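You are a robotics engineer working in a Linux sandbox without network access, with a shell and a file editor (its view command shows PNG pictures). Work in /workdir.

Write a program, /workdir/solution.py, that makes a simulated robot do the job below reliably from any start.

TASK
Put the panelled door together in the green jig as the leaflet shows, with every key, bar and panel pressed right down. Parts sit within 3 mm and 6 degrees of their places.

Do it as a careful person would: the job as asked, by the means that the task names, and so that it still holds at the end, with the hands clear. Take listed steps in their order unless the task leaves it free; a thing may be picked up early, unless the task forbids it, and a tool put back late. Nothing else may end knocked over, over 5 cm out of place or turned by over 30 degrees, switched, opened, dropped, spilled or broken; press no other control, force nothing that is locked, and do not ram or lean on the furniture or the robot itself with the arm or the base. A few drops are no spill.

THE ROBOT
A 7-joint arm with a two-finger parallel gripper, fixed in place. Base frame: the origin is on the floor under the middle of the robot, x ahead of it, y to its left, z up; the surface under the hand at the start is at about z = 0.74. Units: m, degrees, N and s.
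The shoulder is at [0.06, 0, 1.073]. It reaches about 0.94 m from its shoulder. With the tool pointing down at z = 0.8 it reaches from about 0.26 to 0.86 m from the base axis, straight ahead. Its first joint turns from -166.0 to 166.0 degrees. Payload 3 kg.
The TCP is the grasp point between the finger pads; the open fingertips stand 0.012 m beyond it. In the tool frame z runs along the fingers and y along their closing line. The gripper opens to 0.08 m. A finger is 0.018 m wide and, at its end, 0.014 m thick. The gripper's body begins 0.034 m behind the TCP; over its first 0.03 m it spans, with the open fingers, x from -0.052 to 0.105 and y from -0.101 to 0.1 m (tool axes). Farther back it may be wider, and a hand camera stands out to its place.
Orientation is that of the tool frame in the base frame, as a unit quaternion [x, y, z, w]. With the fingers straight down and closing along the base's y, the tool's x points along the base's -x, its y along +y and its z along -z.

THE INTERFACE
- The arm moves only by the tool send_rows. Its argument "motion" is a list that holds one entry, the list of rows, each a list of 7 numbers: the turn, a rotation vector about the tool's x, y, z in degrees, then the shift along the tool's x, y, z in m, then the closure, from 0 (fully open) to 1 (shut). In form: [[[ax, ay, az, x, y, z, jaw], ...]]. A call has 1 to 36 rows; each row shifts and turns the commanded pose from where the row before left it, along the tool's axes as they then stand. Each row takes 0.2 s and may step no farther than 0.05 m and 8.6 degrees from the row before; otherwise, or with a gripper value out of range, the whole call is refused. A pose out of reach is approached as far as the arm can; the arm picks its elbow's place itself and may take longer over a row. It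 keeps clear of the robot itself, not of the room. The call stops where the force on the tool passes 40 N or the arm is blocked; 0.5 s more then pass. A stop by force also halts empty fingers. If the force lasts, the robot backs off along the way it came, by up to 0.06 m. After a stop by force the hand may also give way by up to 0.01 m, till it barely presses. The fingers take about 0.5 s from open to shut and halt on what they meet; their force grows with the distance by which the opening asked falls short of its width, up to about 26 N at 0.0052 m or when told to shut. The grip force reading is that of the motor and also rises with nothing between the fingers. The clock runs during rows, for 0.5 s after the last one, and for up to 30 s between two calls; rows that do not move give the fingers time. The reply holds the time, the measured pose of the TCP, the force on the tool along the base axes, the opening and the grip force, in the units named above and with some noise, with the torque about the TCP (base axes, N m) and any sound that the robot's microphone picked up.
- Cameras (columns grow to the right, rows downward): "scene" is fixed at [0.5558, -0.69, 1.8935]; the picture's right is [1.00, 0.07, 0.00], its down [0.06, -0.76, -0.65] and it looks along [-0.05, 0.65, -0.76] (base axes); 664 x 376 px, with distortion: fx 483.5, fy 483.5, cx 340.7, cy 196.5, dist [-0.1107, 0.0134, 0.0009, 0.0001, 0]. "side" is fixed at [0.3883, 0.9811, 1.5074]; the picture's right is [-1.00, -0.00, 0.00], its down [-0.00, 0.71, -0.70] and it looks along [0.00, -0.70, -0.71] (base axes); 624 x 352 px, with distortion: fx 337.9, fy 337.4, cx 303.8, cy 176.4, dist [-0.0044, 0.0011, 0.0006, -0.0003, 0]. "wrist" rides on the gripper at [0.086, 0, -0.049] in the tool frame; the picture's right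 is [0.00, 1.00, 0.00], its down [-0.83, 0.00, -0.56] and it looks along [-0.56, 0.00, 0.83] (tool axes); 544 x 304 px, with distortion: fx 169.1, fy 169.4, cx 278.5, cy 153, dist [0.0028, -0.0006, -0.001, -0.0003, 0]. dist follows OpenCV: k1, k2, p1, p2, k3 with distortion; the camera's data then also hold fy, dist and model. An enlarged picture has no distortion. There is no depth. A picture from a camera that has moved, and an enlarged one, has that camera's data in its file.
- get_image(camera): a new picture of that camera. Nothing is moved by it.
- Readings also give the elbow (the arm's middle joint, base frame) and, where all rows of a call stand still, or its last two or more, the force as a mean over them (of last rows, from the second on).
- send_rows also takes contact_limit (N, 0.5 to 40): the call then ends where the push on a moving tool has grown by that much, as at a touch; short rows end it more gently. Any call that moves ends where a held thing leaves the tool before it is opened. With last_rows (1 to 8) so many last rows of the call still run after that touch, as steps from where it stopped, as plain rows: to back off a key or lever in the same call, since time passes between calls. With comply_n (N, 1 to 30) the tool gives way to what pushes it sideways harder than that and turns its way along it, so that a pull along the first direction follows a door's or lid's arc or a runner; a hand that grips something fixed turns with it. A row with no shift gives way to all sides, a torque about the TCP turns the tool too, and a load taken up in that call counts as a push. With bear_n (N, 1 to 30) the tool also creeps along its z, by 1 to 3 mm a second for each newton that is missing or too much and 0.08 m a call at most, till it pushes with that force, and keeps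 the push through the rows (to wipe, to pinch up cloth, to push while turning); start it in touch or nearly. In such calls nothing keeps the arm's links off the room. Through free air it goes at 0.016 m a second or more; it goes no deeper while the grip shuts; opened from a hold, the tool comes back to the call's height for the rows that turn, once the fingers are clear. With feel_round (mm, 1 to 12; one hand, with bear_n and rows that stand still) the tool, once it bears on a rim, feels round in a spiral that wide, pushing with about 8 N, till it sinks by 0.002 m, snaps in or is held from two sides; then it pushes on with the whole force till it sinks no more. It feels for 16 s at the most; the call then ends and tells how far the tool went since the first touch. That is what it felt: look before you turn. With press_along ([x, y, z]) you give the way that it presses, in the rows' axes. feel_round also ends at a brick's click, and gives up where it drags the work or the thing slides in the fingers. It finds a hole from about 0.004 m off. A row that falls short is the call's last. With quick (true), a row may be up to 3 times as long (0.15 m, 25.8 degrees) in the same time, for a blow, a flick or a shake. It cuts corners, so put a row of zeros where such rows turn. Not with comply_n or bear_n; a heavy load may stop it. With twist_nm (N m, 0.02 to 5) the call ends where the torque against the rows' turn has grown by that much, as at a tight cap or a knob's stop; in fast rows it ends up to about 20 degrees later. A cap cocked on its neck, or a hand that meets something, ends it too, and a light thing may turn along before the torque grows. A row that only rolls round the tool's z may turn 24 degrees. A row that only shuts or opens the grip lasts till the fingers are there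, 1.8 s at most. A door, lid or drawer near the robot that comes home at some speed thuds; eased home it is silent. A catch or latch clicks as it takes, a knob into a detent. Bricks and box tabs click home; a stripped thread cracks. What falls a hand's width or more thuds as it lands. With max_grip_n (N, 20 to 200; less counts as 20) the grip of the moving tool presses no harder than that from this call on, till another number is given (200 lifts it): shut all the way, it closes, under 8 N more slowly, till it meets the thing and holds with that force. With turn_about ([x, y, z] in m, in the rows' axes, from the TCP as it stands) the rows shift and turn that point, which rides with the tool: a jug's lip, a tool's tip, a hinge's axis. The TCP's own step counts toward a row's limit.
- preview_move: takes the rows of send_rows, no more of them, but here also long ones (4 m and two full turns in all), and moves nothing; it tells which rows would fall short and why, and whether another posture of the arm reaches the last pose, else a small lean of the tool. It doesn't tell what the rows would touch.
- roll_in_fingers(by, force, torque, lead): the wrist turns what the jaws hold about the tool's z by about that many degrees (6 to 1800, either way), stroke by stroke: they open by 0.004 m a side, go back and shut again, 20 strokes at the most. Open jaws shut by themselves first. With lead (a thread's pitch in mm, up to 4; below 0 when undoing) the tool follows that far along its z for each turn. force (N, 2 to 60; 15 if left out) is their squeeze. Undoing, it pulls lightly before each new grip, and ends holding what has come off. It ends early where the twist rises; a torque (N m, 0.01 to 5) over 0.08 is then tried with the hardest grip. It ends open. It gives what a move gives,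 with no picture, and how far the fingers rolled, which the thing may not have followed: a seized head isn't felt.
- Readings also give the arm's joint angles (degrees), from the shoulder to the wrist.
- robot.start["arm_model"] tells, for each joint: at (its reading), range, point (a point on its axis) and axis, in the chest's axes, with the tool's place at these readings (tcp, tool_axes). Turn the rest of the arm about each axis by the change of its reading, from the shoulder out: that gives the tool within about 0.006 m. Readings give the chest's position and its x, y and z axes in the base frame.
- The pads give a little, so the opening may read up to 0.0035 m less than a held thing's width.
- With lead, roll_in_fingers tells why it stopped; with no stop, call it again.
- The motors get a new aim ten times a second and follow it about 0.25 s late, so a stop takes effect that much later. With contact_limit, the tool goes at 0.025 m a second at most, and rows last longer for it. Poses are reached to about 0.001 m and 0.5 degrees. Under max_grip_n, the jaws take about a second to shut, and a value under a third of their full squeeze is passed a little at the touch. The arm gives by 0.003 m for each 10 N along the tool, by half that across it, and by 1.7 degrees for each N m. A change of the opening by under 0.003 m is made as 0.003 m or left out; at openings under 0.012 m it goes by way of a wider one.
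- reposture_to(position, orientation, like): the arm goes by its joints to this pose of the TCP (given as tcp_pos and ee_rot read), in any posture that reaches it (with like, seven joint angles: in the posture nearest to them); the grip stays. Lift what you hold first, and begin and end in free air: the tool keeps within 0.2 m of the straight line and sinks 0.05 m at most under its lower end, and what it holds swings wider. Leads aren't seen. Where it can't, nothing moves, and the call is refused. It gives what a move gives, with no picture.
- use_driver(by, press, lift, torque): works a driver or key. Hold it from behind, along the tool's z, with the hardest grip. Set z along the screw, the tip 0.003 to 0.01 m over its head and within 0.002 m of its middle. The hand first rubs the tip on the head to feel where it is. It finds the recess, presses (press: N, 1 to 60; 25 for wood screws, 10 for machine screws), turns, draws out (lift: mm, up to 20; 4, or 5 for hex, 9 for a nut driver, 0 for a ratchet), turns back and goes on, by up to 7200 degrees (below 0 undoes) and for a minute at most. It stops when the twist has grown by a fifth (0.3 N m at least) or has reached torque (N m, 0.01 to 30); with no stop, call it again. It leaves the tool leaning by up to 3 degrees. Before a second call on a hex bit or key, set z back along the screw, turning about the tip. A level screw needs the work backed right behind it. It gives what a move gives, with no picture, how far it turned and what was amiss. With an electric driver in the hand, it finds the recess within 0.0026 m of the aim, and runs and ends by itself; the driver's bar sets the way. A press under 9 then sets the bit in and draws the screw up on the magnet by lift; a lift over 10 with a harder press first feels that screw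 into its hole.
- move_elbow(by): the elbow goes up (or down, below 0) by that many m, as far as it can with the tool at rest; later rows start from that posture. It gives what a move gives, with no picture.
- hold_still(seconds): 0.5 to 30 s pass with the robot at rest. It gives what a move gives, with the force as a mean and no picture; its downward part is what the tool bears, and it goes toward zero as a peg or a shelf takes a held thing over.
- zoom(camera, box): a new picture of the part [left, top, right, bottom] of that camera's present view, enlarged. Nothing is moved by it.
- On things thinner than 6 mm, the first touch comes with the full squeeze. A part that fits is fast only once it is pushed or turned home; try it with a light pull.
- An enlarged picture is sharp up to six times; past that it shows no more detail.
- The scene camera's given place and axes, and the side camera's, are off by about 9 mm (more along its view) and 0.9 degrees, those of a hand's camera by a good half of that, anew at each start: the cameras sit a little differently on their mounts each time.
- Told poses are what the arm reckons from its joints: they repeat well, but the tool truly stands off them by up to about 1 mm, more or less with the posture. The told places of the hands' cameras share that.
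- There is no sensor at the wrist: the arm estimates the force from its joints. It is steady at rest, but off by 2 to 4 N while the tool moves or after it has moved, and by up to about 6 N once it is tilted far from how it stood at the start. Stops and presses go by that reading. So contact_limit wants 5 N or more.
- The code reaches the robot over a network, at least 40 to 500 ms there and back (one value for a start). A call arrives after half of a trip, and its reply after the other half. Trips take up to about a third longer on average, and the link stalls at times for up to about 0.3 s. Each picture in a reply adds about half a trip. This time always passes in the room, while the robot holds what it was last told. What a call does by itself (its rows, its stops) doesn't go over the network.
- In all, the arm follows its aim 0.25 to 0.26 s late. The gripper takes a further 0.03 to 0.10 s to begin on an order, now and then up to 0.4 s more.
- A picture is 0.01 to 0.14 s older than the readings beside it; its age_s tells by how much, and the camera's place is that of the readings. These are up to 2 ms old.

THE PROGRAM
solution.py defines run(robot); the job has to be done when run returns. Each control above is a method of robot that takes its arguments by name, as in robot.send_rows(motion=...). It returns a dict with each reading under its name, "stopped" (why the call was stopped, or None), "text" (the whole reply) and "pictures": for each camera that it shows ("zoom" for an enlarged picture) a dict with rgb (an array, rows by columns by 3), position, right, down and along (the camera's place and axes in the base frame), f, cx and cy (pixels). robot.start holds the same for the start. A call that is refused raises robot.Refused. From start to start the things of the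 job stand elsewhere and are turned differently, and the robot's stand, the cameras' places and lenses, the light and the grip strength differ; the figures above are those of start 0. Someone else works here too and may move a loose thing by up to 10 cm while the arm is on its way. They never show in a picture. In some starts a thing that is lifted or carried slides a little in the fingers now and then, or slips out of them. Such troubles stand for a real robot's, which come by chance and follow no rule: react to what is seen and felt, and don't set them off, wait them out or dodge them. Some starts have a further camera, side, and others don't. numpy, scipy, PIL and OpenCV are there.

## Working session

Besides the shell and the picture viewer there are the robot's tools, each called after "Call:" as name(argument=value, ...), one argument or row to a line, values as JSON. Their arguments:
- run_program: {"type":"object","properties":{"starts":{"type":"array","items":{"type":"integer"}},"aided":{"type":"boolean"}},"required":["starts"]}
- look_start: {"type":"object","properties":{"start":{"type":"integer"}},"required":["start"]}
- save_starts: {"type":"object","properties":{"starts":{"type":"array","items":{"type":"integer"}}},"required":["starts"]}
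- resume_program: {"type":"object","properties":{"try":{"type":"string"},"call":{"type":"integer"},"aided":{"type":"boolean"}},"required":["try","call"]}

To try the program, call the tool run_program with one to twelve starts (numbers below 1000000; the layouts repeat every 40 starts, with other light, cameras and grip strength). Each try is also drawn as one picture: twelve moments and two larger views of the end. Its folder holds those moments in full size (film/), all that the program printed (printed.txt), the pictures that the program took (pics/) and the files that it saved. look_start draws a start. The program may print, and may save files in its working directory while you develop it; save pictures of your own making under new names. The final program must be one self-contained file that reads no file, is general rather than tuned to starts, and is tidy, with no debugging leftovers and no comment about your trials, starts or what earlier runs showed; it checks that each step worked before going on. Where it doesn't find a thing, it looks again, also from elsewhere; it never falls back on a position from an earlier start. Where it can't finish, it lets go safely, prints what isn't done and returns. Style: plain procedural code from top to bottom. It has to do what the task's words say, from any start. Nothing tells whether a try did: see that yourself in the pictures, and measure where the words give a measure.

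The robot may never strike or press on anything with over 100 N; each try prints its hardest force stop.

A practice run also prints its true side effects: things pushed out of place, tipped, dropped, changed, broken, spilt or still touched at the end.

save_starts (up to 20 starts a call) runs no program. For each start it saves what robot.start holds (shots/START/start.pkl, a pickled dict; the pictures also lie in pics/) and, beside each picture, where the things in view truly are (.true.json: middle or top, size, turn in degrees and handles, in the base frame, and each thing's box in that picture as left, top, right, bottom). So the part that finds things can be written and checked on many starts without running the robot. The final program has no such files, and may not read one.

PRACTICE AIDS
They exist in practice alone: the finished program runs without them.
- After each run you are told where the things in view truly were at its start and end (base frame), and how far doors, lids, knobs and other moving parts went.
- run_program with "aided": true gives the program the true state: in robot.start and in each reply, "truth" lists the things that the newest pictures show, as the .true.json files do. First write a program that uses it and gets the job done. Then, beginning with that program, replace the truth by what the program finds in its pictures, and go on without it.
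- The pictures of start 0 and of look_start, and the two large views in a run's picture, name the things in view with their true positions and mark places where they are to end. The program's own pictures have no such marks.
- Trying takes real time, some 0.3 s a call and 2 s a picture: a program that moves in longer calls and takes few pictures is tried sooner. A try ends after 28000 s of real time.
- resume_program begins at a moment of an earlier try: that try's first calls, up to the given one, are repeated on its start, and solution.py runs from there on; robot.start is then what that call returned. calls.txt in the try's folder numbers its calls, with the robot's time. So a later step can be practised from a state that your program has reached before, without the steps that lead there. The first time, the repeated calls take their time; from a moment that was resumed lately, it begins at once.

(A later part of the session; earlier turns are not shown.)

```bash
cd /workdir && ls && wc -l src/*.py && cat src/00_head.py src/90_run.py
```

```text
build.sh
dev
pics
resume.sh
runs
shots
solution.py
src
start0
   50 src/00_head.py
  162 src/10_geom.py
   41 src/20_models.py
  134 src/30_arm.py
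  226 src/40_vision.py
   66 src/45_travel.py
  112 src/50_jig.py
  188 src/60_find.py
  120 src/65_plan.py
  259 src/70_handle.py
   71 src/90_run.py
 1429 total
"""Puts the panelled door together in the green jig.

Lengths are in mm and angles in degrees. Poses are 4 x 4 matrices in the base frame.
A part's frame lies in the middle of its underside, x along its length.
The jig's frame lies in the middle of its green face, x along it and y away from the robot.
"""
import itertools

import cv2
import numpy as np
from scipy.optimize import least_squares
from scipy.spatial import cKDTree
from scipy.spatial.transform import Rotation

TABLE_HEIGHT, MAT_HEIGHT, JIG_HEIGHT = 740, 748, 754   # first guesses; the pictures refine them

CLEAR_HEIGHT = 792                                       # over everything that lies on the table

# symmetry: the turn after which a part looks the same; tint: weights on log red, green and blue that bring out
# its wood; face: the height of its widest face; glimpse: the least agreement of edges and contrast of colour in a
# wide view; sure: the least agreement in close views; grips: x, y and heading of the hand on it; tips: how high
# over its underside the fingertips go; width: between the fingers; entry: how far it sinks into its seat; floor:
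# how high over the jig the fingertips have to stay; presses: where along it it is pressed down; push: how hard, in N,
# after a first light press, which is all that a panel's narrow ledges bear.
MAPLE, OAK, WALNUT = (1, 0, 0), (0.3, 1, -1), (3, -3, 0)
MEMBER = dict(count=2, symmetry=360, tint=MAPLE, face=18, glimpse=(0.45, 0.2), sure=0.55, tips=7, width=36, floor=0,
              presses=(0,), push=20)
BAR = dict(symmetry=180, tint=MAPLE, glimpse=(0.25, 0.25), sure=0.5, width=12, entry=13, floor=0, push=22)
PANEL = dict(symmetry=90, face=4, glimpse=(0.45, 0.4), sure=0.45, grips=[(0, 0, 0), (0, 0, 90)], tips=11, width=34, entry=13,
             floor=19.5, presses=(0,), push=0)
KIT = {'stile': dict(MEMBER, entry=9.5, grips=[(x, -2, 0) for x in (0, 14, -14, 60, -60)]),
       'rail': dict(MEMBER, entry=18, grips=[(x, -2, 0) for x in (15, -15, 35, -35)]),
       'key': dict(count=4, symmetry=180, tint=WALNUT, face=14, glimpse=(0, 0.4), sure=0.45, grips=[(0, 0, 90)], tips=14.5,
                   width=24, entry=13, floor=0, presses=(0,), push=22),
       'middle bar': dict(BAR, count=1, face=17, tips=7, presses=(0, -85, 85), grips=[(x, 0, 0) for x in (0, 15, -15, 60, -60)]),
       'cross bar': dict(BAR, count=2, face=12, tips=2.5, presses=(0, -52, 52), grips=[(x, 0, 0) for x in (19, -19, 40, -40)]),
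       'oak panel': dict(PANEL, count=2, tint=OAK),
       'walnut panel': dict(PANEL, count=4, tint=WALNUT)}

# The leaflet's steps: each part with its place and heading in the jig.
STEPS = ([('stile', (0, 84, 0), 180), ('stile', (0, -84, 0), 0), ('rail', (121, 0, 0), 90), ('rail', (-121, 0, 0), -90)]
         + [('key', (122 * x, 85 * y, 5), -45 * x * y) for y in (1, -1) for x in (1, -1)]
         + [('middle bar', (0, 0, 0), 0), ('cross bar', (-37, 0, 5), 90), ('cross bar', (37, 0, 5), 90)]
         + [('oak panel', (0, y, 5), 0) for y in (37, -37)]
         + [('walnut panel', (x, y, 5), 0) for x in (-74, 74) for y in (37, -37)])

arm = {}     # the robot and its latest readings
world = {}   # what is known of the jig and the parts




# ---------------------------------------------------------------- the job

def fetch_and_fit(step):
    """One round of work on a step: moves a part into its seat, or nearer to that; tells whether it is in."""
    dbg_snap()  #dev
    name, seat = STEPS[step][0], pose(*STEPS[step][1:])
    found = locate(name)
    if found is None:
        return False
    (T, views), others = found, placed_parts() + world['loose']
    S = min((seat @ pose(yaw=yaw) for yaw in range(0, 360, KIT[name]['symmetry'])),
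            key=lambda S: np.abs(box_of(name, T) - box_of(name, world['jig'] @ S)).max())
    if not (entered(name, T, world['jig'] @ S) and press(name, S)):
        fitting = plan_fitting(name, T, seat, others)
        plan = fitting or plan_shifting(name, T, seat, others)
        dbg('plan', 'fit' if fitting else 'shift' if plan else None, plan and untwist(plan[0]), plan and plan[1:3])  #dev
        if plan is None:
            world['loose'].append((name, T))
            return False
        grip, width, play, S = plan
        if not pick_up(name, T, views, grip, width, play, others):
            survey(name, T[:3, 3])
            return False
        if not fitting:
            put_down(S)
        if not (fitting and put_in(name, S) and press(name, S)):
            if arm['load']:
                put_aside(others)
            world['loose'].insert(0, (name, settled(name, levelled(name, arm['left']))))
            return False
    world['placed'][step] = (name, S)
    check_door()
    return True


def press_all():
    """Presses all parts in the jig once more; one that isn't down counts as loose again."""
    for step, (name, seat) in sorted(world['placed'].items()):
        if not press(name, seat) and not press(name, seat):
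            world['loose'].insert(0, (name, world['jig'] @ seat))
            del world['placed'][step]


def steps_left():
    return [step for step in range(len(STEPS)) if step not in world['placed']]


def assemble():
    """Goes through the leaflet's steps till all parts are in and down, or till one has had too many rounds."""
    rounds = np.zeros(len(STEPS))
    while steps_left() and rounds.max() < 10:
        step = steps_left()[0]
        if not rounds[step]: dbg('=====', step, STEPS[step][0])  #dev
        rounds[step] += 1
        if fetch_and_fit(step) and not steps_left():
            dbg('=====', 17, 'final')  #dev
            press_all()


def run(robot):
    wake(robot)
    world.update(models=kit_models(), placed={}, loose=[], absent=[], spots=[], touches=[])
    if not find_jig():
        print('Not done: the jig was not found, so no part is in it.')
        return
    assemble()
    if steps_left():
        print('Not done:', ', '.join(STEPS[step][0] for step in steps_left()))
    move(raised(arm['aim'], 80))
```

```bash
cd /workdir && cat src/70_handle.py
```

```text
# ---------------------------------------------------------------- picking up and putting down

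def steer(goal, heights, within=0.25):
    """Stops at one height after another over a goal, making up for how the tool stands off, till it is right over it."""
    bias = np.zeros(4)
    for count, height in enumerate(heights):
        spot = lowered(goal, -height)
        if not move(pose(spot[:3, 3] + bias[:3], bias[3]) @ pose(-spot[:3, 3]) @ spot, 5, 2):
            return False
        error = np.r_[(arm['tool'] - spot)[:2, 3], 0, yaw_of(arm['tool'] @ inv(spot))]
        dbg('steer', error)  #dev
        if count and np.abs(error).max() < within:
            break
        bias -= 0.7 * error
    return True


def feel_down(by, limit, step, up=(0, 0, 1)):
    """Lowers the tool till it has gone so far or meets with so much force; tells whether it met it."""
    T = pose(-by * np.array(up)) @ arm['aim']
    send(rows_between(arm['aim'], T, step), contact_limit=limit)
    arm['aim'] = arm['tool'] if arm['stopped'] else T
    dbg('feel', by, 'short', arm['tool'][2, 3] - T[2, 3], arm['force'], str(arm['stopped'])[:40])  #dev
    return bool(arm['stopped'])


def pick_up(name, T, views, grip, width, play, others):
    """Takes a part by the grip after a last look; tells whether it is in the hand."""
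    up = approach(T @ grip)
    fingertips = min(apply(S, model['corners'][0])[:, 2].min() for model, S in fingers_at(T @ grip, width))
    rise = corners_of(name, T)[:, 2].max() - fingertips + 8 if name in ('key', 'oak panel', 'walnut panel') else 19
    jaws(width + 30)
    if not travel(raised(pose(rise * up) @ T @ grip)):
        return False
    view = take('wrist', box_of(name, T, 8), 5)
    T, _ = fit(views + [view], name, T, (1, 1, 1, 2, 2, 2), bodies_of(others))
    agreed = agreement([view], name, T, bodies_of(others))
    dbg('last look', T[:3, 3], lean_of(T), agreed); dbg_draw(view, [(name, T)])  #dev
    if agreed < 0.25:
        return False
    flat = np.abs(box_of(name, levelled(name, T)) - box_of(name, T)).max() < 1
    T = levelled(name, T) if flat else T
    arm['jaw'] = 1 - (width + play) / 80
    if not steer(pose((rise - 4) * up) @ T @ grip, (3, 0)):
        return False
    feel_down(rise - 4, 8, 3, up)
    if arm['tool'][2, 3] < (T @ grip)[2, 3] + 6.5:
        jaws(0)
    dbg('grip', arm['opening'], untwist(inv(T @ grip) @ arm['tool']), arm['force'])  #dev
    if arm['jaw'] < 1 or abs(arm['opening'] - width + 1) > 2.5:
        let_go(width + play)
        return False
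    held = inv(arm['tool']) @ T
    arm['load'] = (name, pose((0, (inv(grip) - held)[1, 3], 0)) @ held)
    arm['width'] = width
    if flat and upright(T) and abs(T[2, 3] - MAT_HEIGHT) < 3:
        world['spots'].append(T[:3, 3])
    return True


def let_go(opening):
    if arm['load']:
        unload()
    jaws(opening)
    move(pose(15 * approach(arm['aim'])) @ arm['aim'], 5)


def look_at_load(points=(), others=()):
    """Finds out how the held part sits in the fingers now; gives the view, or None if the part isn't seen there."""
    if not arm['load']:
        return None
    name, held = arm['load']
    view = take('wrist', np.vstack([box_of(name, arm['tool'] @ held, 9), *points]), 5)
    T, tool, others = view['tool'] @ held, view['tool'], bodies_of(others)
    fits = []
    for spread, sigma in (((0, 0, 0, 0, 0, 0), (0.5, 0.5, 0.4, 0.5, 0.7, 0.7)), ((0, 0, 9, 0, 12, 0), (0.5, 0.5, 5, 0.5, 5, 0.7)),
                          ((7, 0, 9, 0, 12, 0), (5, 1, 5, 1, 5, 1))):
        fits.append(fit([view], name, search([view], name, T, spread, others, tool), sigma, others, tool, T))
    # One view tells little about distance, so a freer fit has to be clearly better.
    found, agreed = fits[np.argmax([agreed for _, agreed in fits] - np.array([0, 0.12, 0.33]))]
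    dbg('load', np.array([f[1] for f in fits]), untwist(inv(tool) @ found @ inv(held))); dbg_draw(view, [(name, found)])  #dev
    if agreed < 0.2:
        return None
    arm['load'] = (name, inv(tool) @ found)
    return view


def put_down(S):
    """Sets the held part down in a pose, by feel."""
    goal = S @ inv(arm['load'][1])
    if travel(raised(goal)) and arm['load']:
        look_at_load()
        name, held = arm['load']
        goal = lowered(goal, corners_of(name, goal @ held)[:, 2].min() - corners_of(name, S)[:, 2].min())
        if not feel_down(arm['aim'][2, 3] - goal[2, 3] - 5, 8, 5):
            feel_down(6.5, 6, 1.2)
        let_go(arm['width'] + 14)


def put_aside(others):
    """Frees the hand: the held part goes to a free spot, or else straight down."""
    name, held = arm['load']
    for S in resting_places(name, levelled(name, arm['tool'] @ held), others):
        if can_stand(S @ inv(held), arm['width'] + 14, others):
            put_down(S)
            break
    if arm['load']:
        feel_down(120, 7, 2.5)
        let_go(arm['width'] + 8)


# ---------------------------------------------------------------- putting in

def roomiest(name, seat):
    """The pose near a seat that leaves a part the most room to its neighbours as they really sit."""
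    if name in ('stile', 'rail'):
        return seat
    points = world['models'][name]['points']
    points = points[points[:, 2] < 6] + (0, 0, 2.5)
    points = points[np.min([distance(m, apply(inv(S) @ seat, points)) for m, S in bodies_of(world['placed'].values())], 0) < 2]

    def squeeze(x):
        moved = apply(seat @ pose((x[0], x[1], 0), x[2]), points)
        gaps = np.min([distance(m, apply(inv(S), moved)) for m, S in bodies_of(world['placed'].values())], 0)
        return np.r_[np.exp(-gaps), 0.3 * x]

    x = least_squares(squeeze, np.zeros(3), bounds=(-1, 1)).x
    dbg('roomiest', x)  #dev
    return seat @ pose((x[0], x[1], 0), x[2])


def line_up(name, seat):
    """Looks at the held part and the door under it; gives the pose of the seat as seen from here, or None."""
    target = world['jig'] @ seat
    view = look_at_load(box_of(name, target, 15), placed_parts())
    if view is None:
        return None
    load = bodies_of([(name, view['tool'] @ arm['load'][1])])
    C = correction([view], placed_parts(), target, (0.3, 0.3, 0.2, 0.03, 0.03, 0.06), load, reaches=(4, 3, 2))
    dbg('door', untwist(inv(target) @ C @ target)); dbg_draw(view, [(name, load[0][1])] + [(n, C @ S) for n, S in placed_parts()])  #dev
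    return C @ target


def rub(height):
    """Bears lightly on a part that has caught on a rim and goes round in growing circles, till the tool is down to a height."""
    angles = np.radians(np.arange(0, 361, 45))
    for radius in (1.2, 1.8, 2.4):
        if arm['tool'][2, 3] > height:
            path = np.pad(radius / 1000 * np.c_[np.cos(angles), np.sin(angles)], ((1, 1), (0, 0)))
            send([[0, 0, 0, x, y, 0, arm['jaw']] for x, y in np.diff(path, axis=0)], bear_n=8)
            dbg('rub', radius, arm['tool'][:3, 3] - arm['aim'][:3, 3], 'over', arm['tool'][2, 3] - height, arm['force'], arm['stopped'])  #dev
            arm['aim'] = arm['tool']


def lower_in(name, goal):
    """Takes the tool from just over a seat down towards its goal."""
    kit = KIT[name]
    # A rail starts a little outward, so that it slides down between the mitres.
    outward = pose(-1.3 * (goal @ arm['load'][1])[:3, 1] * (name == 'rail'))
    if not steer(lowered(outward @ goal, -kit['entry']), (4.5, 3, 2, 3, 2)):
        return
    if name == 'rail' and not feel_down(arm['tool'][2, 3] - goal[2, 3] - 12.5, 8, 1.5):
        steer(goal, (12, 11.5, 11))
    lowest = max(goal[2, 3] - 1, world['jig'][2, 3] + kit['floor'] + 12)
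    if arm['load']:
        feel_down(arm['tool'][2, 3] - lowest, 10, 1.5)
    dbg('first', arm['tool'][2, 3] - goal[2, 3])  #dev
    if arm['load']:
        rub(lowest + 3)
    dbg('left', arm['tool'][2, 3] - goal[2, 3], untwist(inv(goal) @ arm['tool']))  #dev


def entered(name, T, S):
    """Whether a part is far enough in its seat to be pressed home. One end of a bar will do: drawn out, it would lift the frame."""
    off = box_of(name, T) - box_of(name, S)
    dbg('off', np.abs(off).max(0))  #dev
    sunk = KIT[name]['entry'] - off[:, 2]
    return np.abs(off[::2, :2]).max() < 3 and (sunk.max() > 1 if 'bar' in name else sunk.min() > 4.5)


def put_in(name, seat):
    """Lowers the held part into its seat and lets go of it there; tells whether it went in."""
    kit = KIT[name]
    for _ in range(3):
        roomy = roomiest(name, seat)
        target = world['jig'] @ roomy
        if not arm['load'] or not travel(raised(target @ inv(arm['load'][1]))) or not look_at_load():
            return False
        if not move(lowered(target @ inv(arm['load'][1]), -kit['entry'] - 6), 5, 2):
            return False
        target = line_up(name, roomy)
        if target is None:
            return False
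        lower_in(name, target @ inv(arm['load'][1]))
        view = look_at_load(box_of(name, target, 5), placed_parts())
        if not arm['load']:
            return False
        if entered(name, (view or arm)['tool'] @ arm['load'][1], target):
            let_go(kit['width'] + 6)
            return True
        move(lowered(arm['aim'], -kit['entry'] - 4), 4)
        check_door()
    return False


def press(name, seat):
    """Presses a part down with the shut fingertips; tells whether it sits right down."""
    kit, proud = KIT[name], []
    # Heights by touch differ a little from those by sight, alike for all parts.
    usual = np.median(world['touches']) if world['touches'] else 0.4
    for x in kit['presses']:
        spot = apply(world['jig'] @ seat, (x, 0, world['models'][name]['high'][2] + 12))
        headings = np.r_[yaw_of(arm['aim'] @ turn((0, 180, 0))), bearing_of(spot) + np.array([0, 90, -90, 180])]
        top = next((hand(spot, h) for h in headings if can_stand(hand(spot, h), 0, [])), None)
        if top is None or not travel(raised(top, 6)):
            return False
        jaws(0)
        if arm['opening'] > 2:
            let_go(kit['width'] + 10)
            return False
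        if not feel_down(arm['tool'][2, 3] - spot[2] - 3.5, 7, 2):
            feel_down(9, 6, 0.7)
        dbg('touch', arm['tool'][2, 3] - spot[2])  #dev
        rub(spot[2] + usual + 1.2)
        if kit['push']:
            feel_down(arm['tool'][2, 3] - spot[2] + 12, kit['push'], 1.5)
        proud.append(arm['tool'][2, 3] - spot[2])
        move(raised(top, 6), 10)
    dbg('press', np.array(proud), usual)  #dev
    down = usual - 3.5 < min(proud) and max(proud) < usual + 2
    world['touches'] += proud if down else []
    return down


def check_door():
    """Looks at the door and notes where the jig, which may slide, and the parts in it stand now."""
    J = world['jig']
    view = view_of(J[:3, 3], box_of('jig', J, 8), itertools.product((230, 270), yaw_of(J) + np.array([90, -90]), (8, 18)))
    if view is None:
        return
    load = bodies_of([(arm['load'][0], view['tool'] @ arm['load'][1])] if arm['load'] else [])
    for spread in ((5, 5, 0, 0, 0, 1.5), (30, 30, 0, 0, 0, 8)):
        T = search([view], 'jig', J, spread, bodies_of(placed_parts()[1:]) + load, step=1.5)
        parts = bodies_of((name, T @ seat) for name, seat in world['placed'].values())
        T, agreed = fit([view], 'jig', T, (3, 3, 0.01, 0.001, 0.001, 1), parts + load, reaches=(3, 2))
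        dbg('jig', agreed, untwist(inv(J) @ T)[[0, 1, 5]])  #dev
        if agreed > (0.4 if load else 0.6):
            world['jig'] = T
            break
    seen = []  #dev
    for step, (name, seat) in world['placed'].items():
        others = bodies_of([('jig', world['jig'])] + [(n, world['jig'] @ S) for n, S in world['placed'].values() if S is not seat])
        drawn = pose(STEPS[step][1], 45 * round(yaw_of(seat) / 45))
        T, agreed = fit([view], name, world['jig'] @ drawn, (0.5, 0.5, 0.01, 0.01, 0.01, 0.5), others + load, reaches=(3, 2))
        world['placed'][step] = (name, inv(world['jig']) @ T if agreed > 0.3 else drawn)
        seen.append(agreed)  #dev
    dbg('parts', np.array(seen)); dbg_draw(view, placed_parts())  #dev
```

```bash
cd /workdir && cat src/10_geom.py src/20_models.py src/30_arm.py src/45_travel.py
```

```text
# ---------------------------------------------------------------- poses (4 x 4, lengths in mm)

def pose(at=(0, 0, 0), yaw=0.0):
    T = turn((0, 0, yaw))
    T[:3, 3] = at
    return T


def turn(degrees):
    T = np.eye(4)
    T[:3, :3] = Rotation.from_rotvec(degrees, degrees=True).as_matrix()
    return T


def inv(T):
    return np.linalg.inv(T)


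def apply(T, points):
    return np.asarray(points, float) @ T[:3, :3].T + T[:3, 3]


def twist(v):
    """The pose of a shift (mm) and a rotation vector (degrees)."""
    return pose(v[:3]) @ turn(v[3:])


def untwist(T):
    return np.r_[T[:3, 3], Rotation.from_matrix(T[:3, :3]).as_rotvec(degrees=True)]


def yaw_of(T):
    return np.degrees(np.arctan2(T[1, 0], T[0, 0]))


def lean_of(T):
    return np.degrees(np.arccos(np.clip(T[2, 2], -1, 1)))


def unit(v):
    return v / (np.linalg.norm(v, axis=-1, keepdims=True) + 1e-12)


# ---------------------------------------------------------------- solids made of convex pieces

def plane(normal, point):
    n = unit(np.array(normal, float))
    return np.r_[n, -n @ point]


def prism(outline, z0, z1, bevel=0.0, rise=None, foot=0.0):
    """Planes round a convex, anticlockwise outline; the top rim may be bevelled and the foot chamfered."""
    rise = bevel if rise is None else rise
    planes = [plane((0, 0, -1), (0, 0, z0)), plane((0, 0, 1), (0, 0, z1))]
    for a, b in zip(outline, outline[1:] + outline[:1]):
        n = unit(np.array([b[1] - a[1], a[0] - b[0]], float))
        planes.append(plane((*n, 0), (*a, 0)))
        if bevel:
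            planes.append(plane((*(n * rise), bevel), (*a, z1 - rise)))
        if foot:
            planes.append(plane((*n, -1), (*a, z0 + foot)))
    return np.array(planes)


def block(x0, x1, y0, y1, z0, z1, bevel=0.0, rise=None, foot=0.0):
    (x0, x1), (y0, y1) = sorted((x0, x1)), sorted((y0, y1))
    return prism([(x0, y0), (x1, y0), (x1, y1), (x0, y1)], z0, z1, bevel, rise, foot)


def piece_edges(planes):
    """Ends of the edges of a convex piece."""
    i, j = np.triu_indices(len(planes), 1)
    along = np.cross(planes[i, :3], planes[j, :3])
    crossing = np.linalg.norm(along, axis=1) > 1e-3
    i, j, along = i[crossing], j[crossing], unit(along[crossing])
    foot = np.linalg.solve(np.stack([planes[i, :3], planes[j, :3], along], 1),
                           np.stack([-planes[i, 3], -planes[j, 3], 0 * i], 1)[..., None])[..., 0]
    lo, hi = clip_lines(foot @ planes[:, :3].T + planes[:, 3] - 1e-6, along @ planes[:, :3].T)
    real = hi - lo > 0.05
    return (foot + lo[:, None] * along)[real], (foot + hi[:, None] * along)[real]


def clip_lines(offset, slope):
    """The stretch of each line on which offset + t * slope < 0 for all planes (last axis)."""
    slope = np.where(np.abs(slope) < 1e-9, 1e-12, slope)
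    t = -offset / slope
    return np.where(slope < 0, t, -1e6).max(-1), np.where(slope > 0, t, 1e6).min(-1)


def cut(pieces, hole):
    """The convex pieces that are left when a convex hole is taken out."""
    left = []
    for piece in pieces:
        if not has_volume(np.vstack([piece, hole])):
            left.append(piece)
            continue
        for k in range(len(hole)):
            rest = np.vstack([piece, hole[:k], -hole[k:k + 1]])
            if has_volume(rest):
                left.append(rest)
    return left


def has_volume(planes):
    return len(piece_edges(planes + (0, 0, 0, 0.02))[0]) >= 6


def distance(model, points):
    """About how far points lie outside a model; below zero within it."""
    planes = model['planes']
    heights = points.reshape(-1, 3) @ planes[..., :3].reshape(-1, 3).T + planes[..., 3].ravel()
    return heights.reshape(*points.shape[:-1], *planes.shape[:2]).max(-1).min(-1)


def inside(model, points, margin=0.0):
    return distance(model, points) < margin


def solid(pieces, spacing=2.0):
    """A model: planes and corners of its pieces, and points with directions along its true edges."""
    corners = [np.unique(np.vstack(piece_edges(p)).round(3), axis=0) for p in pieces]
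    pieces = [np.unique(p[(np.abs(c @ p[:, :3].T + p[:, 3]) < 0.01).sum(0) >= 3].round(9), axis=0)
              for p, c in zip(pieces, corners)]
    most = max(len(p) for p in pieces)
    model = {'planes': np.array([np.vstack([p] + [p[:1]] * (most - len(p))) for p in pieces]),
             'corners': corners, 'spacing': spacing}
    ring = np.radians(np.arange(2.1, 360, 10))[:, None]
    points, ways = [], []
    for piece in pieces:
        for a, b in zip(*piece_edges(piece)):
            count = int(round(np.linalg.norm(b - a) / spacing))
            along = unit(b - a)
            u = unit(np.cross(along, (0.3, 0.5, 0.8)))
            spots = a + (b - a) * (np.arange(count)[:, None] + 0.5) / max(count, 1)
            filled = inside(model, spots[:, None] + 0.1 * (np.cos(ring) * u + np.sin(ring) * np.cross(along, u))).sum(1)
            for spot in spots[(filled != len(ring) // 2) & (filled != len(ring))]:
                points.append(spot)
                ways.append(along)
    points, ways = np.array(points), np.array(ways)
    twins = [j for i, j in cKDTree(points).query_pairs(0.3 * spacing)
             if np.linalg.norm(np.cross(points[j] - points[i], ways[i])) < 0.05 and abs(ways[i] @ ways[j]) > 0.999]
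    model['points'], model['ways'] = np.delete(points, twins, 0), np.delete(ways, twins, 0)
    model['low'], model['high'] = np.vstack(corners).min(0), np.vstack(corners).max(0)
    lattice = np.stack(np.meshgrid(*[np.arange(a + 2, b, max(5, spacing)) for a, b in zip(model['low'], model['high'])]), -1).reshape(-1, 3)
    model['core'] = lattice[inside(model, lattice)]
    return model


def hidden(points, eye, bodies):
    """Which points the bodies, pairs of model and pose, hide from the eye."""
    result = np.zeros(len(points), bool)
    for model, T in bodies:
        start, end = apply(inv(T), points), apply(inv(T), eye)
        way = unit(end - start)
        lo, hi = clip_lines(np.hstack([model['low'] - start, start - model['high']]), np.hstack([-way, way]))
        near = np.flatnonzero(~result & (hi > np.maximum(lo, 0)))
        normals = model['planes'][..., :3]
        lo, hi = clip_lines(np.einsum('nc,kmc->nkm', start[near], normals) + model['planes'][..., 3] + 0.01,
                            np.einsum('nc,kmc->nkm', way[near], normals))
        result[near] = (hi > np.maximum(lo, 0) + 0.02).any(1)
    return result


# ---------------------------------------------------------------- the kit

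def frame_member(length, notches):
    """A mitred stile or rail. Its outer edge is at -y; the ledge and the notches are at +y."""
    h = length / 2
    pieces = [prism([(-h, -20), (h, -20), (h - 40, 20), (40 - h, 20)], 0, 5, foot=0.8),
              prism([(-h, -20), (h, -20), (h - 36, 16), (36 - h, 16)], 5, 18)]
    for x in notches:
        pieces = cut(pieces, block(x - 6.5, x + 6.5, 8.5, 30, 5, 30))
    for s in (1, -1):
        mouth = pose((s * (h - 19), -1, 0), -90 - 45 * s)
        outline = apply(mouth, [(-2, -4, 0), (12.5, -7.6, 0), (12.5, 7.6, 0), (-2, 4, 0)])
        pieces = cut(pieces, prism([tuple(p[:2]) for p in outline], 5, 30))
    return pieces


def kit_models():
    jig = [block(-160, 160, -123, 123, -12, 0)]
    for sx, sy in itertools.product((1, -1), repeat=2):
        jig += [block(sx * 96, sx * 157.4, sy * 104.4, sy * 120.4, 0, 9.1, 1.5),
                block(sx * 141.4, sx * 157.4, sy * 59, sy * 120.4, 0, 9.1, 1.5),
                block(sx * 70.6, sx * 100.6, sy * 33.5, sy * 63.5, 0, 4.2, 1.3)]
    middle = [block(-112, 112, -5.9, 5.9, 5, 18), block(-100.4, 100.4, -9.9, 9.9, 0, 5, foot=0.8)]
    for x in (-37, 37):
        middle = cut(middle, block(x - 6.5, x + 6.5, -9, 9, 11.3, 30))
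    key = [prism([(0, -4 * s), (12 * s, -7 * s), (12 * s, 7 * s), (0, 4 * s)], 0, 25, 1.0, foot=1.0)[:-2] for s in (1, -1)]
    panel = [block(-30.6, 30.6, -30.6, 30.6, 0, 8, 13.6, 3, 1.0), block(-17, 17, -17, 17, 8, 20, 1.5)]
    finger = [block(-9.5, 9.5, -0.5, 14, -10, 12), block(-11, 11, 1, 28, -45, -10)]
    return {'jig': solid(jig, 3.0),
            'leaflet': solid([block(-211, 211, 0, 300, -4.1, 0)], 6.0),
            'finger': solid(finger),
            'hand': solid([block(-52, 105, -101, 101, -64, -34), block(-60, 105, -101, 101, -200, -64)], 15.0),
            'stile': solid(frame_member(282, (-37, 37))),
            'rail': solid(frame_member(208, (0,))),
            'key': solid(key, 1.0),
            'middle bar': solid(middle),
            'cross bar': solid(cut([block(-75.2, 75.2, -5.8, 5.8, 0, 13.1, foot=0.7)], block(-6.5, 6.5, -9, 9, -5, 6.6))),
            'oak panel': solid(panel),
            'walnut panel': solid(panel)}


# ---------------------------------------------------------------- the arm

def note(reply):
    """Keeps the readings of a reply."""
    T = np.eye(4)
    T[:3, :3] = Rotation.from_quat(reply['ee_rot']).as_matrix()
    T[:3, 3] = np.array(reply['tcp_pos']) * 1000
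    arm.update(tool=T, joints=np.array(reply['joint angles']), opening=reply['opening'] * 1000,
               force=np.array(reply['contact_force']), stopped=reply['stopped'])
    arm['text'] = reply['text']  #dev
    if arm['load'] and arm['opening'] < arm['width'] - 5:
        dbg('LOST', arm['load'][0], (inv(world['jig']) @ arm['tool'] @ arm['load'][1])[:3, 3])  #dev
        unload()


def unload():
    """Notes where the held part has left the fingers."""
    arm['left'], arm['load'] = arm['tool'] @ arm['load'][1], None


def hand(at, yaw, tilt=0.0):
    """The tool pointing down, with its camera looking along yaw; a tilt makes it look more steeply."""
    return pose(at, yaw) @ turn((0, 180 + tilt, 0))


def forward(joints):
    """The tool's pose and its Jacobian (per radian) at these joint angles."""
    model = arm['model']
    turns = Rotation.from_rotvec(model['axis'] * (joints - model['at'])[:, None], degrees=True).as_matrix()
    R, t, axes, points = np.eye(3), model['chest'], [], []
    for Q, axis, point in zip(turns, model['axis'], model['point']):
        axes.append(R @ axis)
        points.append(R @ point + t)
        R, t = R @ Q, t + R @ (point - Q @ point)
    T = np.eye(4)
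    T[:3, :3], T[:3, 3] = R @ model['tool_axes'], R @ model['tcp'] + t
    return T, np.hstack([np.cross(axes, T[:3, 3] - points), axes]).T


def solve_joints(T, joints, fixed):
    """Joint angles near these, with one of them kept fixed, that give a tool pose; None if there are none."""
    free, scale = np.arange(7) != fixed, np.array([1, 1, 1, 300, 300, 300])
    for _ in range(25):
        now, jacobian = forward(joints)
        error = scale * np.r_[T[:3, 3] - now[:3, 3], Rotation.from_matrix(T[:3, :3] @ now[:3, :3].T).as_rotvec()]
        if np.linalg.norm(error) < 0.3:
            return joints
        J = jacobian[:, free] * scale[:, None]
        step = np.degrees(np.linalg.solve(J.T @ J + 30 * np.eye(6), J.T @ error))
        joints[free] += step * min(1, 25 / np.abs(step).max())
    return None


def posture(T):
    """Joint angles that reach a tool pose, or None. The elbow is upright; only for near poses may the forearm roll."""
    bearing, (low, high) = bearing_of(T[:3, 3]), arm['model']['range'].T
    roll = bearing - np.degrees(np.arctan2(-T[0, 1], T[1, 1]))
    seeds = [((0, 15, 0, 115, 0, 55, 0), 2)]
    if np.linalg.norm(T[:2, 3] - 200 * T[:2, 2] - arm['model']['shoulder']) < 350:
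        seeds += [((-0.15 * a, 20, 0.25 * a, 155, a, -14, -0.9 * a), 4) for a in (145, -145, 155, -155, 125, -125)]
    for seed, fixed in seeds:
        joints = np.array(seed, float)
        joints[0] += bearing
        joints[6] = (joints[6] + roll + 225) % 360 - 225
        joints = solve_joints(T, joints, fixed)
        if joints is not None and (joints > low + 4).all() and (joints < high - 4).all() and joints[3] > 33:
            return joints
    return None


def bearing_of(point):
    """The heading from the shoulder to a point."""
    return np.degrees(np.arctan2(*(point[:2] - arm['model']['shoulder'])[::-1]))


def rows_between(start, end, step):
    """Rows that take the tool along a straight line."""
    move = untwist(inv(start) @ end)
    count = int(max(1, np.ceil(np.linalg.norm(move[:3]) / step), np.ceil(np.linalg.norm(move[3:]) / 6)))
    return [[*(move[3:] / count), *(turn(-move[3:] * k / count)[:3, :3] @ move[:3] / count / 1000), arm['jaw']]
            for k in range(count)]


def send(rows, **options):
    for first in range(0, len(rows), 36):
        motion = [[[float(v) for v in row] for row in rows[first:first + 36]]]
        note(arm['robot'].send_rows(motion=motion, **options))
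        if arm['stopped']:
            break


def still(count):
    return [[0, 0, 0, 0, 0, 0, arm['jaw']]] * count


def move(T, step=25.0, rest=0):
    """Takes the tool straight to a pose and rests for some rows; tells whether it got there."""
    send(rows_between(arm['aim'], T, step) + still(rest))
    arrived = not arm['stopped'] and np.linalg.norm(arm['tool'][:3, 3] - T[:3, 3]) < 3
    arm['aim'] = T if arrived else arm['tool']
    return arrived


def jaws(opening):
    arm['jaw'] = 1 - opening / 80
    send(still(1))


def swing(T, joints, splits=2):
    """Takes the arm by its joints to a pose, in shorter swings if need be; tells whether it got there."""
    try:
        note(arm['robot'].reposture_to(position=(T[:3, 3] / 1000).tolist(), like=joints.tolist(),
                                       orientation=Rotation.from_matrix(T[:3, :3]).as_quat().tolist()))
    except arm['robot'].Refused:
        halfway = (arm['joints'] + joints) / 2
        return splits > 0 and swing(forward(halfway)[0], halfway, splits - 1) and swing(T, joints, splits - 1)
    arrived = not arm['stopped'] and np.linalg.norm(arm['tool'][:3, 3] - T[:3, 3]) < 3
    arm['aim'] = T if arrived else arm['tool']
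    return arrived


def wake(robot):
    start = robot.start
    model = start['arm_model']
    arm.update(robot=robot, jaw=0.0, load=None, width=0.0, offset=np.zeros(3), model={
        'at': np.array(model['at']), 'range': np.array(model['range']), 'axis': unit(np.array(model['axis'])),
        'point': np.array(model['point']) * 1000, 'tcp': np.array(model['tcp']) * 1000,
        'tool_axes': np.array(model['tool_axes']).T, 'chest': np.array(start['chest position']) * 1000})
    arm['model']['shoulder'] = (arm['model']['chest'] + arm['model']['point'][0])[:2]
    note(start)
    arm['aim'] = arm['tool']
    arm['mount'] = arm['told mount'] = inv(arm['tool']) @ told_pose(start['pictures']['wrist'])



# ---------------------------------------------------------------- moving about

def swept_points(tool, opening=None, load=None):
    """Points on the hand, its fingers and what it holds."""
    bodies = [(world['models']['hand'], tool)] + fingers_at(tool, arm['opening'] if opening is None else opening)
    if load:
        bodies.append((world['models'][load[0]], tool @ load[1]))
    return np.vstack([apply(T, np.vstack([model['points'][::3]] + model['corners'])) for model, T in bodies])


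def off_leaflet(points, margin):
    x, y, z = apply(inv(world['leaflet']), points).T
    return not ((np.abs(x) < 211 + margin) & (y < 300 + margin) & (z < margin)).any()


def raised(T, extra=0.0):
    """The pose lifted till the hand and its load are over everything on the table."""
    lowest = swept_points(T, load=arm['load'])[:, 2].min()
    return pose((0, 0, max(0.0, CLEAR_HEIGHT + extra - lowest))) @ T


def free_way(postures):
    """Whether the arm can go by its joints from each posture to the next, clear of the parts and the leaflet."""
    for a, b in zip(postures, postures[1:]):
        for share in np.linspace(0, 1, 3 + int(np.abs(b - a).max() / 5))[1:]:
            points = swept_points(forward(a + share * (b - a))[0], load=arm['load'])
            if points[:, 2].min() < CLEAR_HEIGHT - 6 or not off_leaflet(points, 6):
                return False
    return True


def travel(T):
    """Takes the tool up, across and down to a pose; tells whether it got there."""
    for extra, detour in itertools.product((0, 12, 30, 70), (False, True)):
        start, end = raised(arm['aim'], extra), raised(T, extra)
        front = end.copy()
        front[:2, 3] = apply(world['jig'], (0, -50, 0))[:2]
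        stops = [front, end] if detour else [end]
        postures = [posture(stop) for stop in stops]
        if any(joints is None for joints in postures):
            continue
        if start[2, 3] > arm['aim'][2, 3] + 1 and not move(start, 12) and arm['stopped']:
            return False
        if free_way([arm['joints']] + postures):
            return all(swing(*stop) for stop in zip(stops, postures)) and (end[2, 3] < T[2, 3] + 0.5 or move(T, 10))
    return False


def viewpoint(target, away, heading, slant):
    """The tool pose at which the camera has the target in the clear part of its picture, slant off the vertical."""
    tool = hand((0, 0, 0), heading)
    sight = apply(arm['mount'], unit(np.array([0, -0.2, 1])) * away) - arm['mount'][:3, 3]
    tool = hand((0, 0, 0), heading, np.degrees(np.arctan2(-sight[0], sight[2])) - slant)
    return pose(target - apply(tool, arm['mount'][:3, 3] + sight)) @ tool


def view_of(target, points, stands, most=4.0):
    """A view from the first of the stands (distance, heading, slant) that the arm can take, or None."""
    for stand in stands:
        T = viewpoint(np.array(target), *stand)
        joints = posture(T)
        if joints is not None and abs(joints[2]) < 1 and np.allclose(raised(T), T) and travel(T):
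            return take('wrist', points, most)
    return None
```

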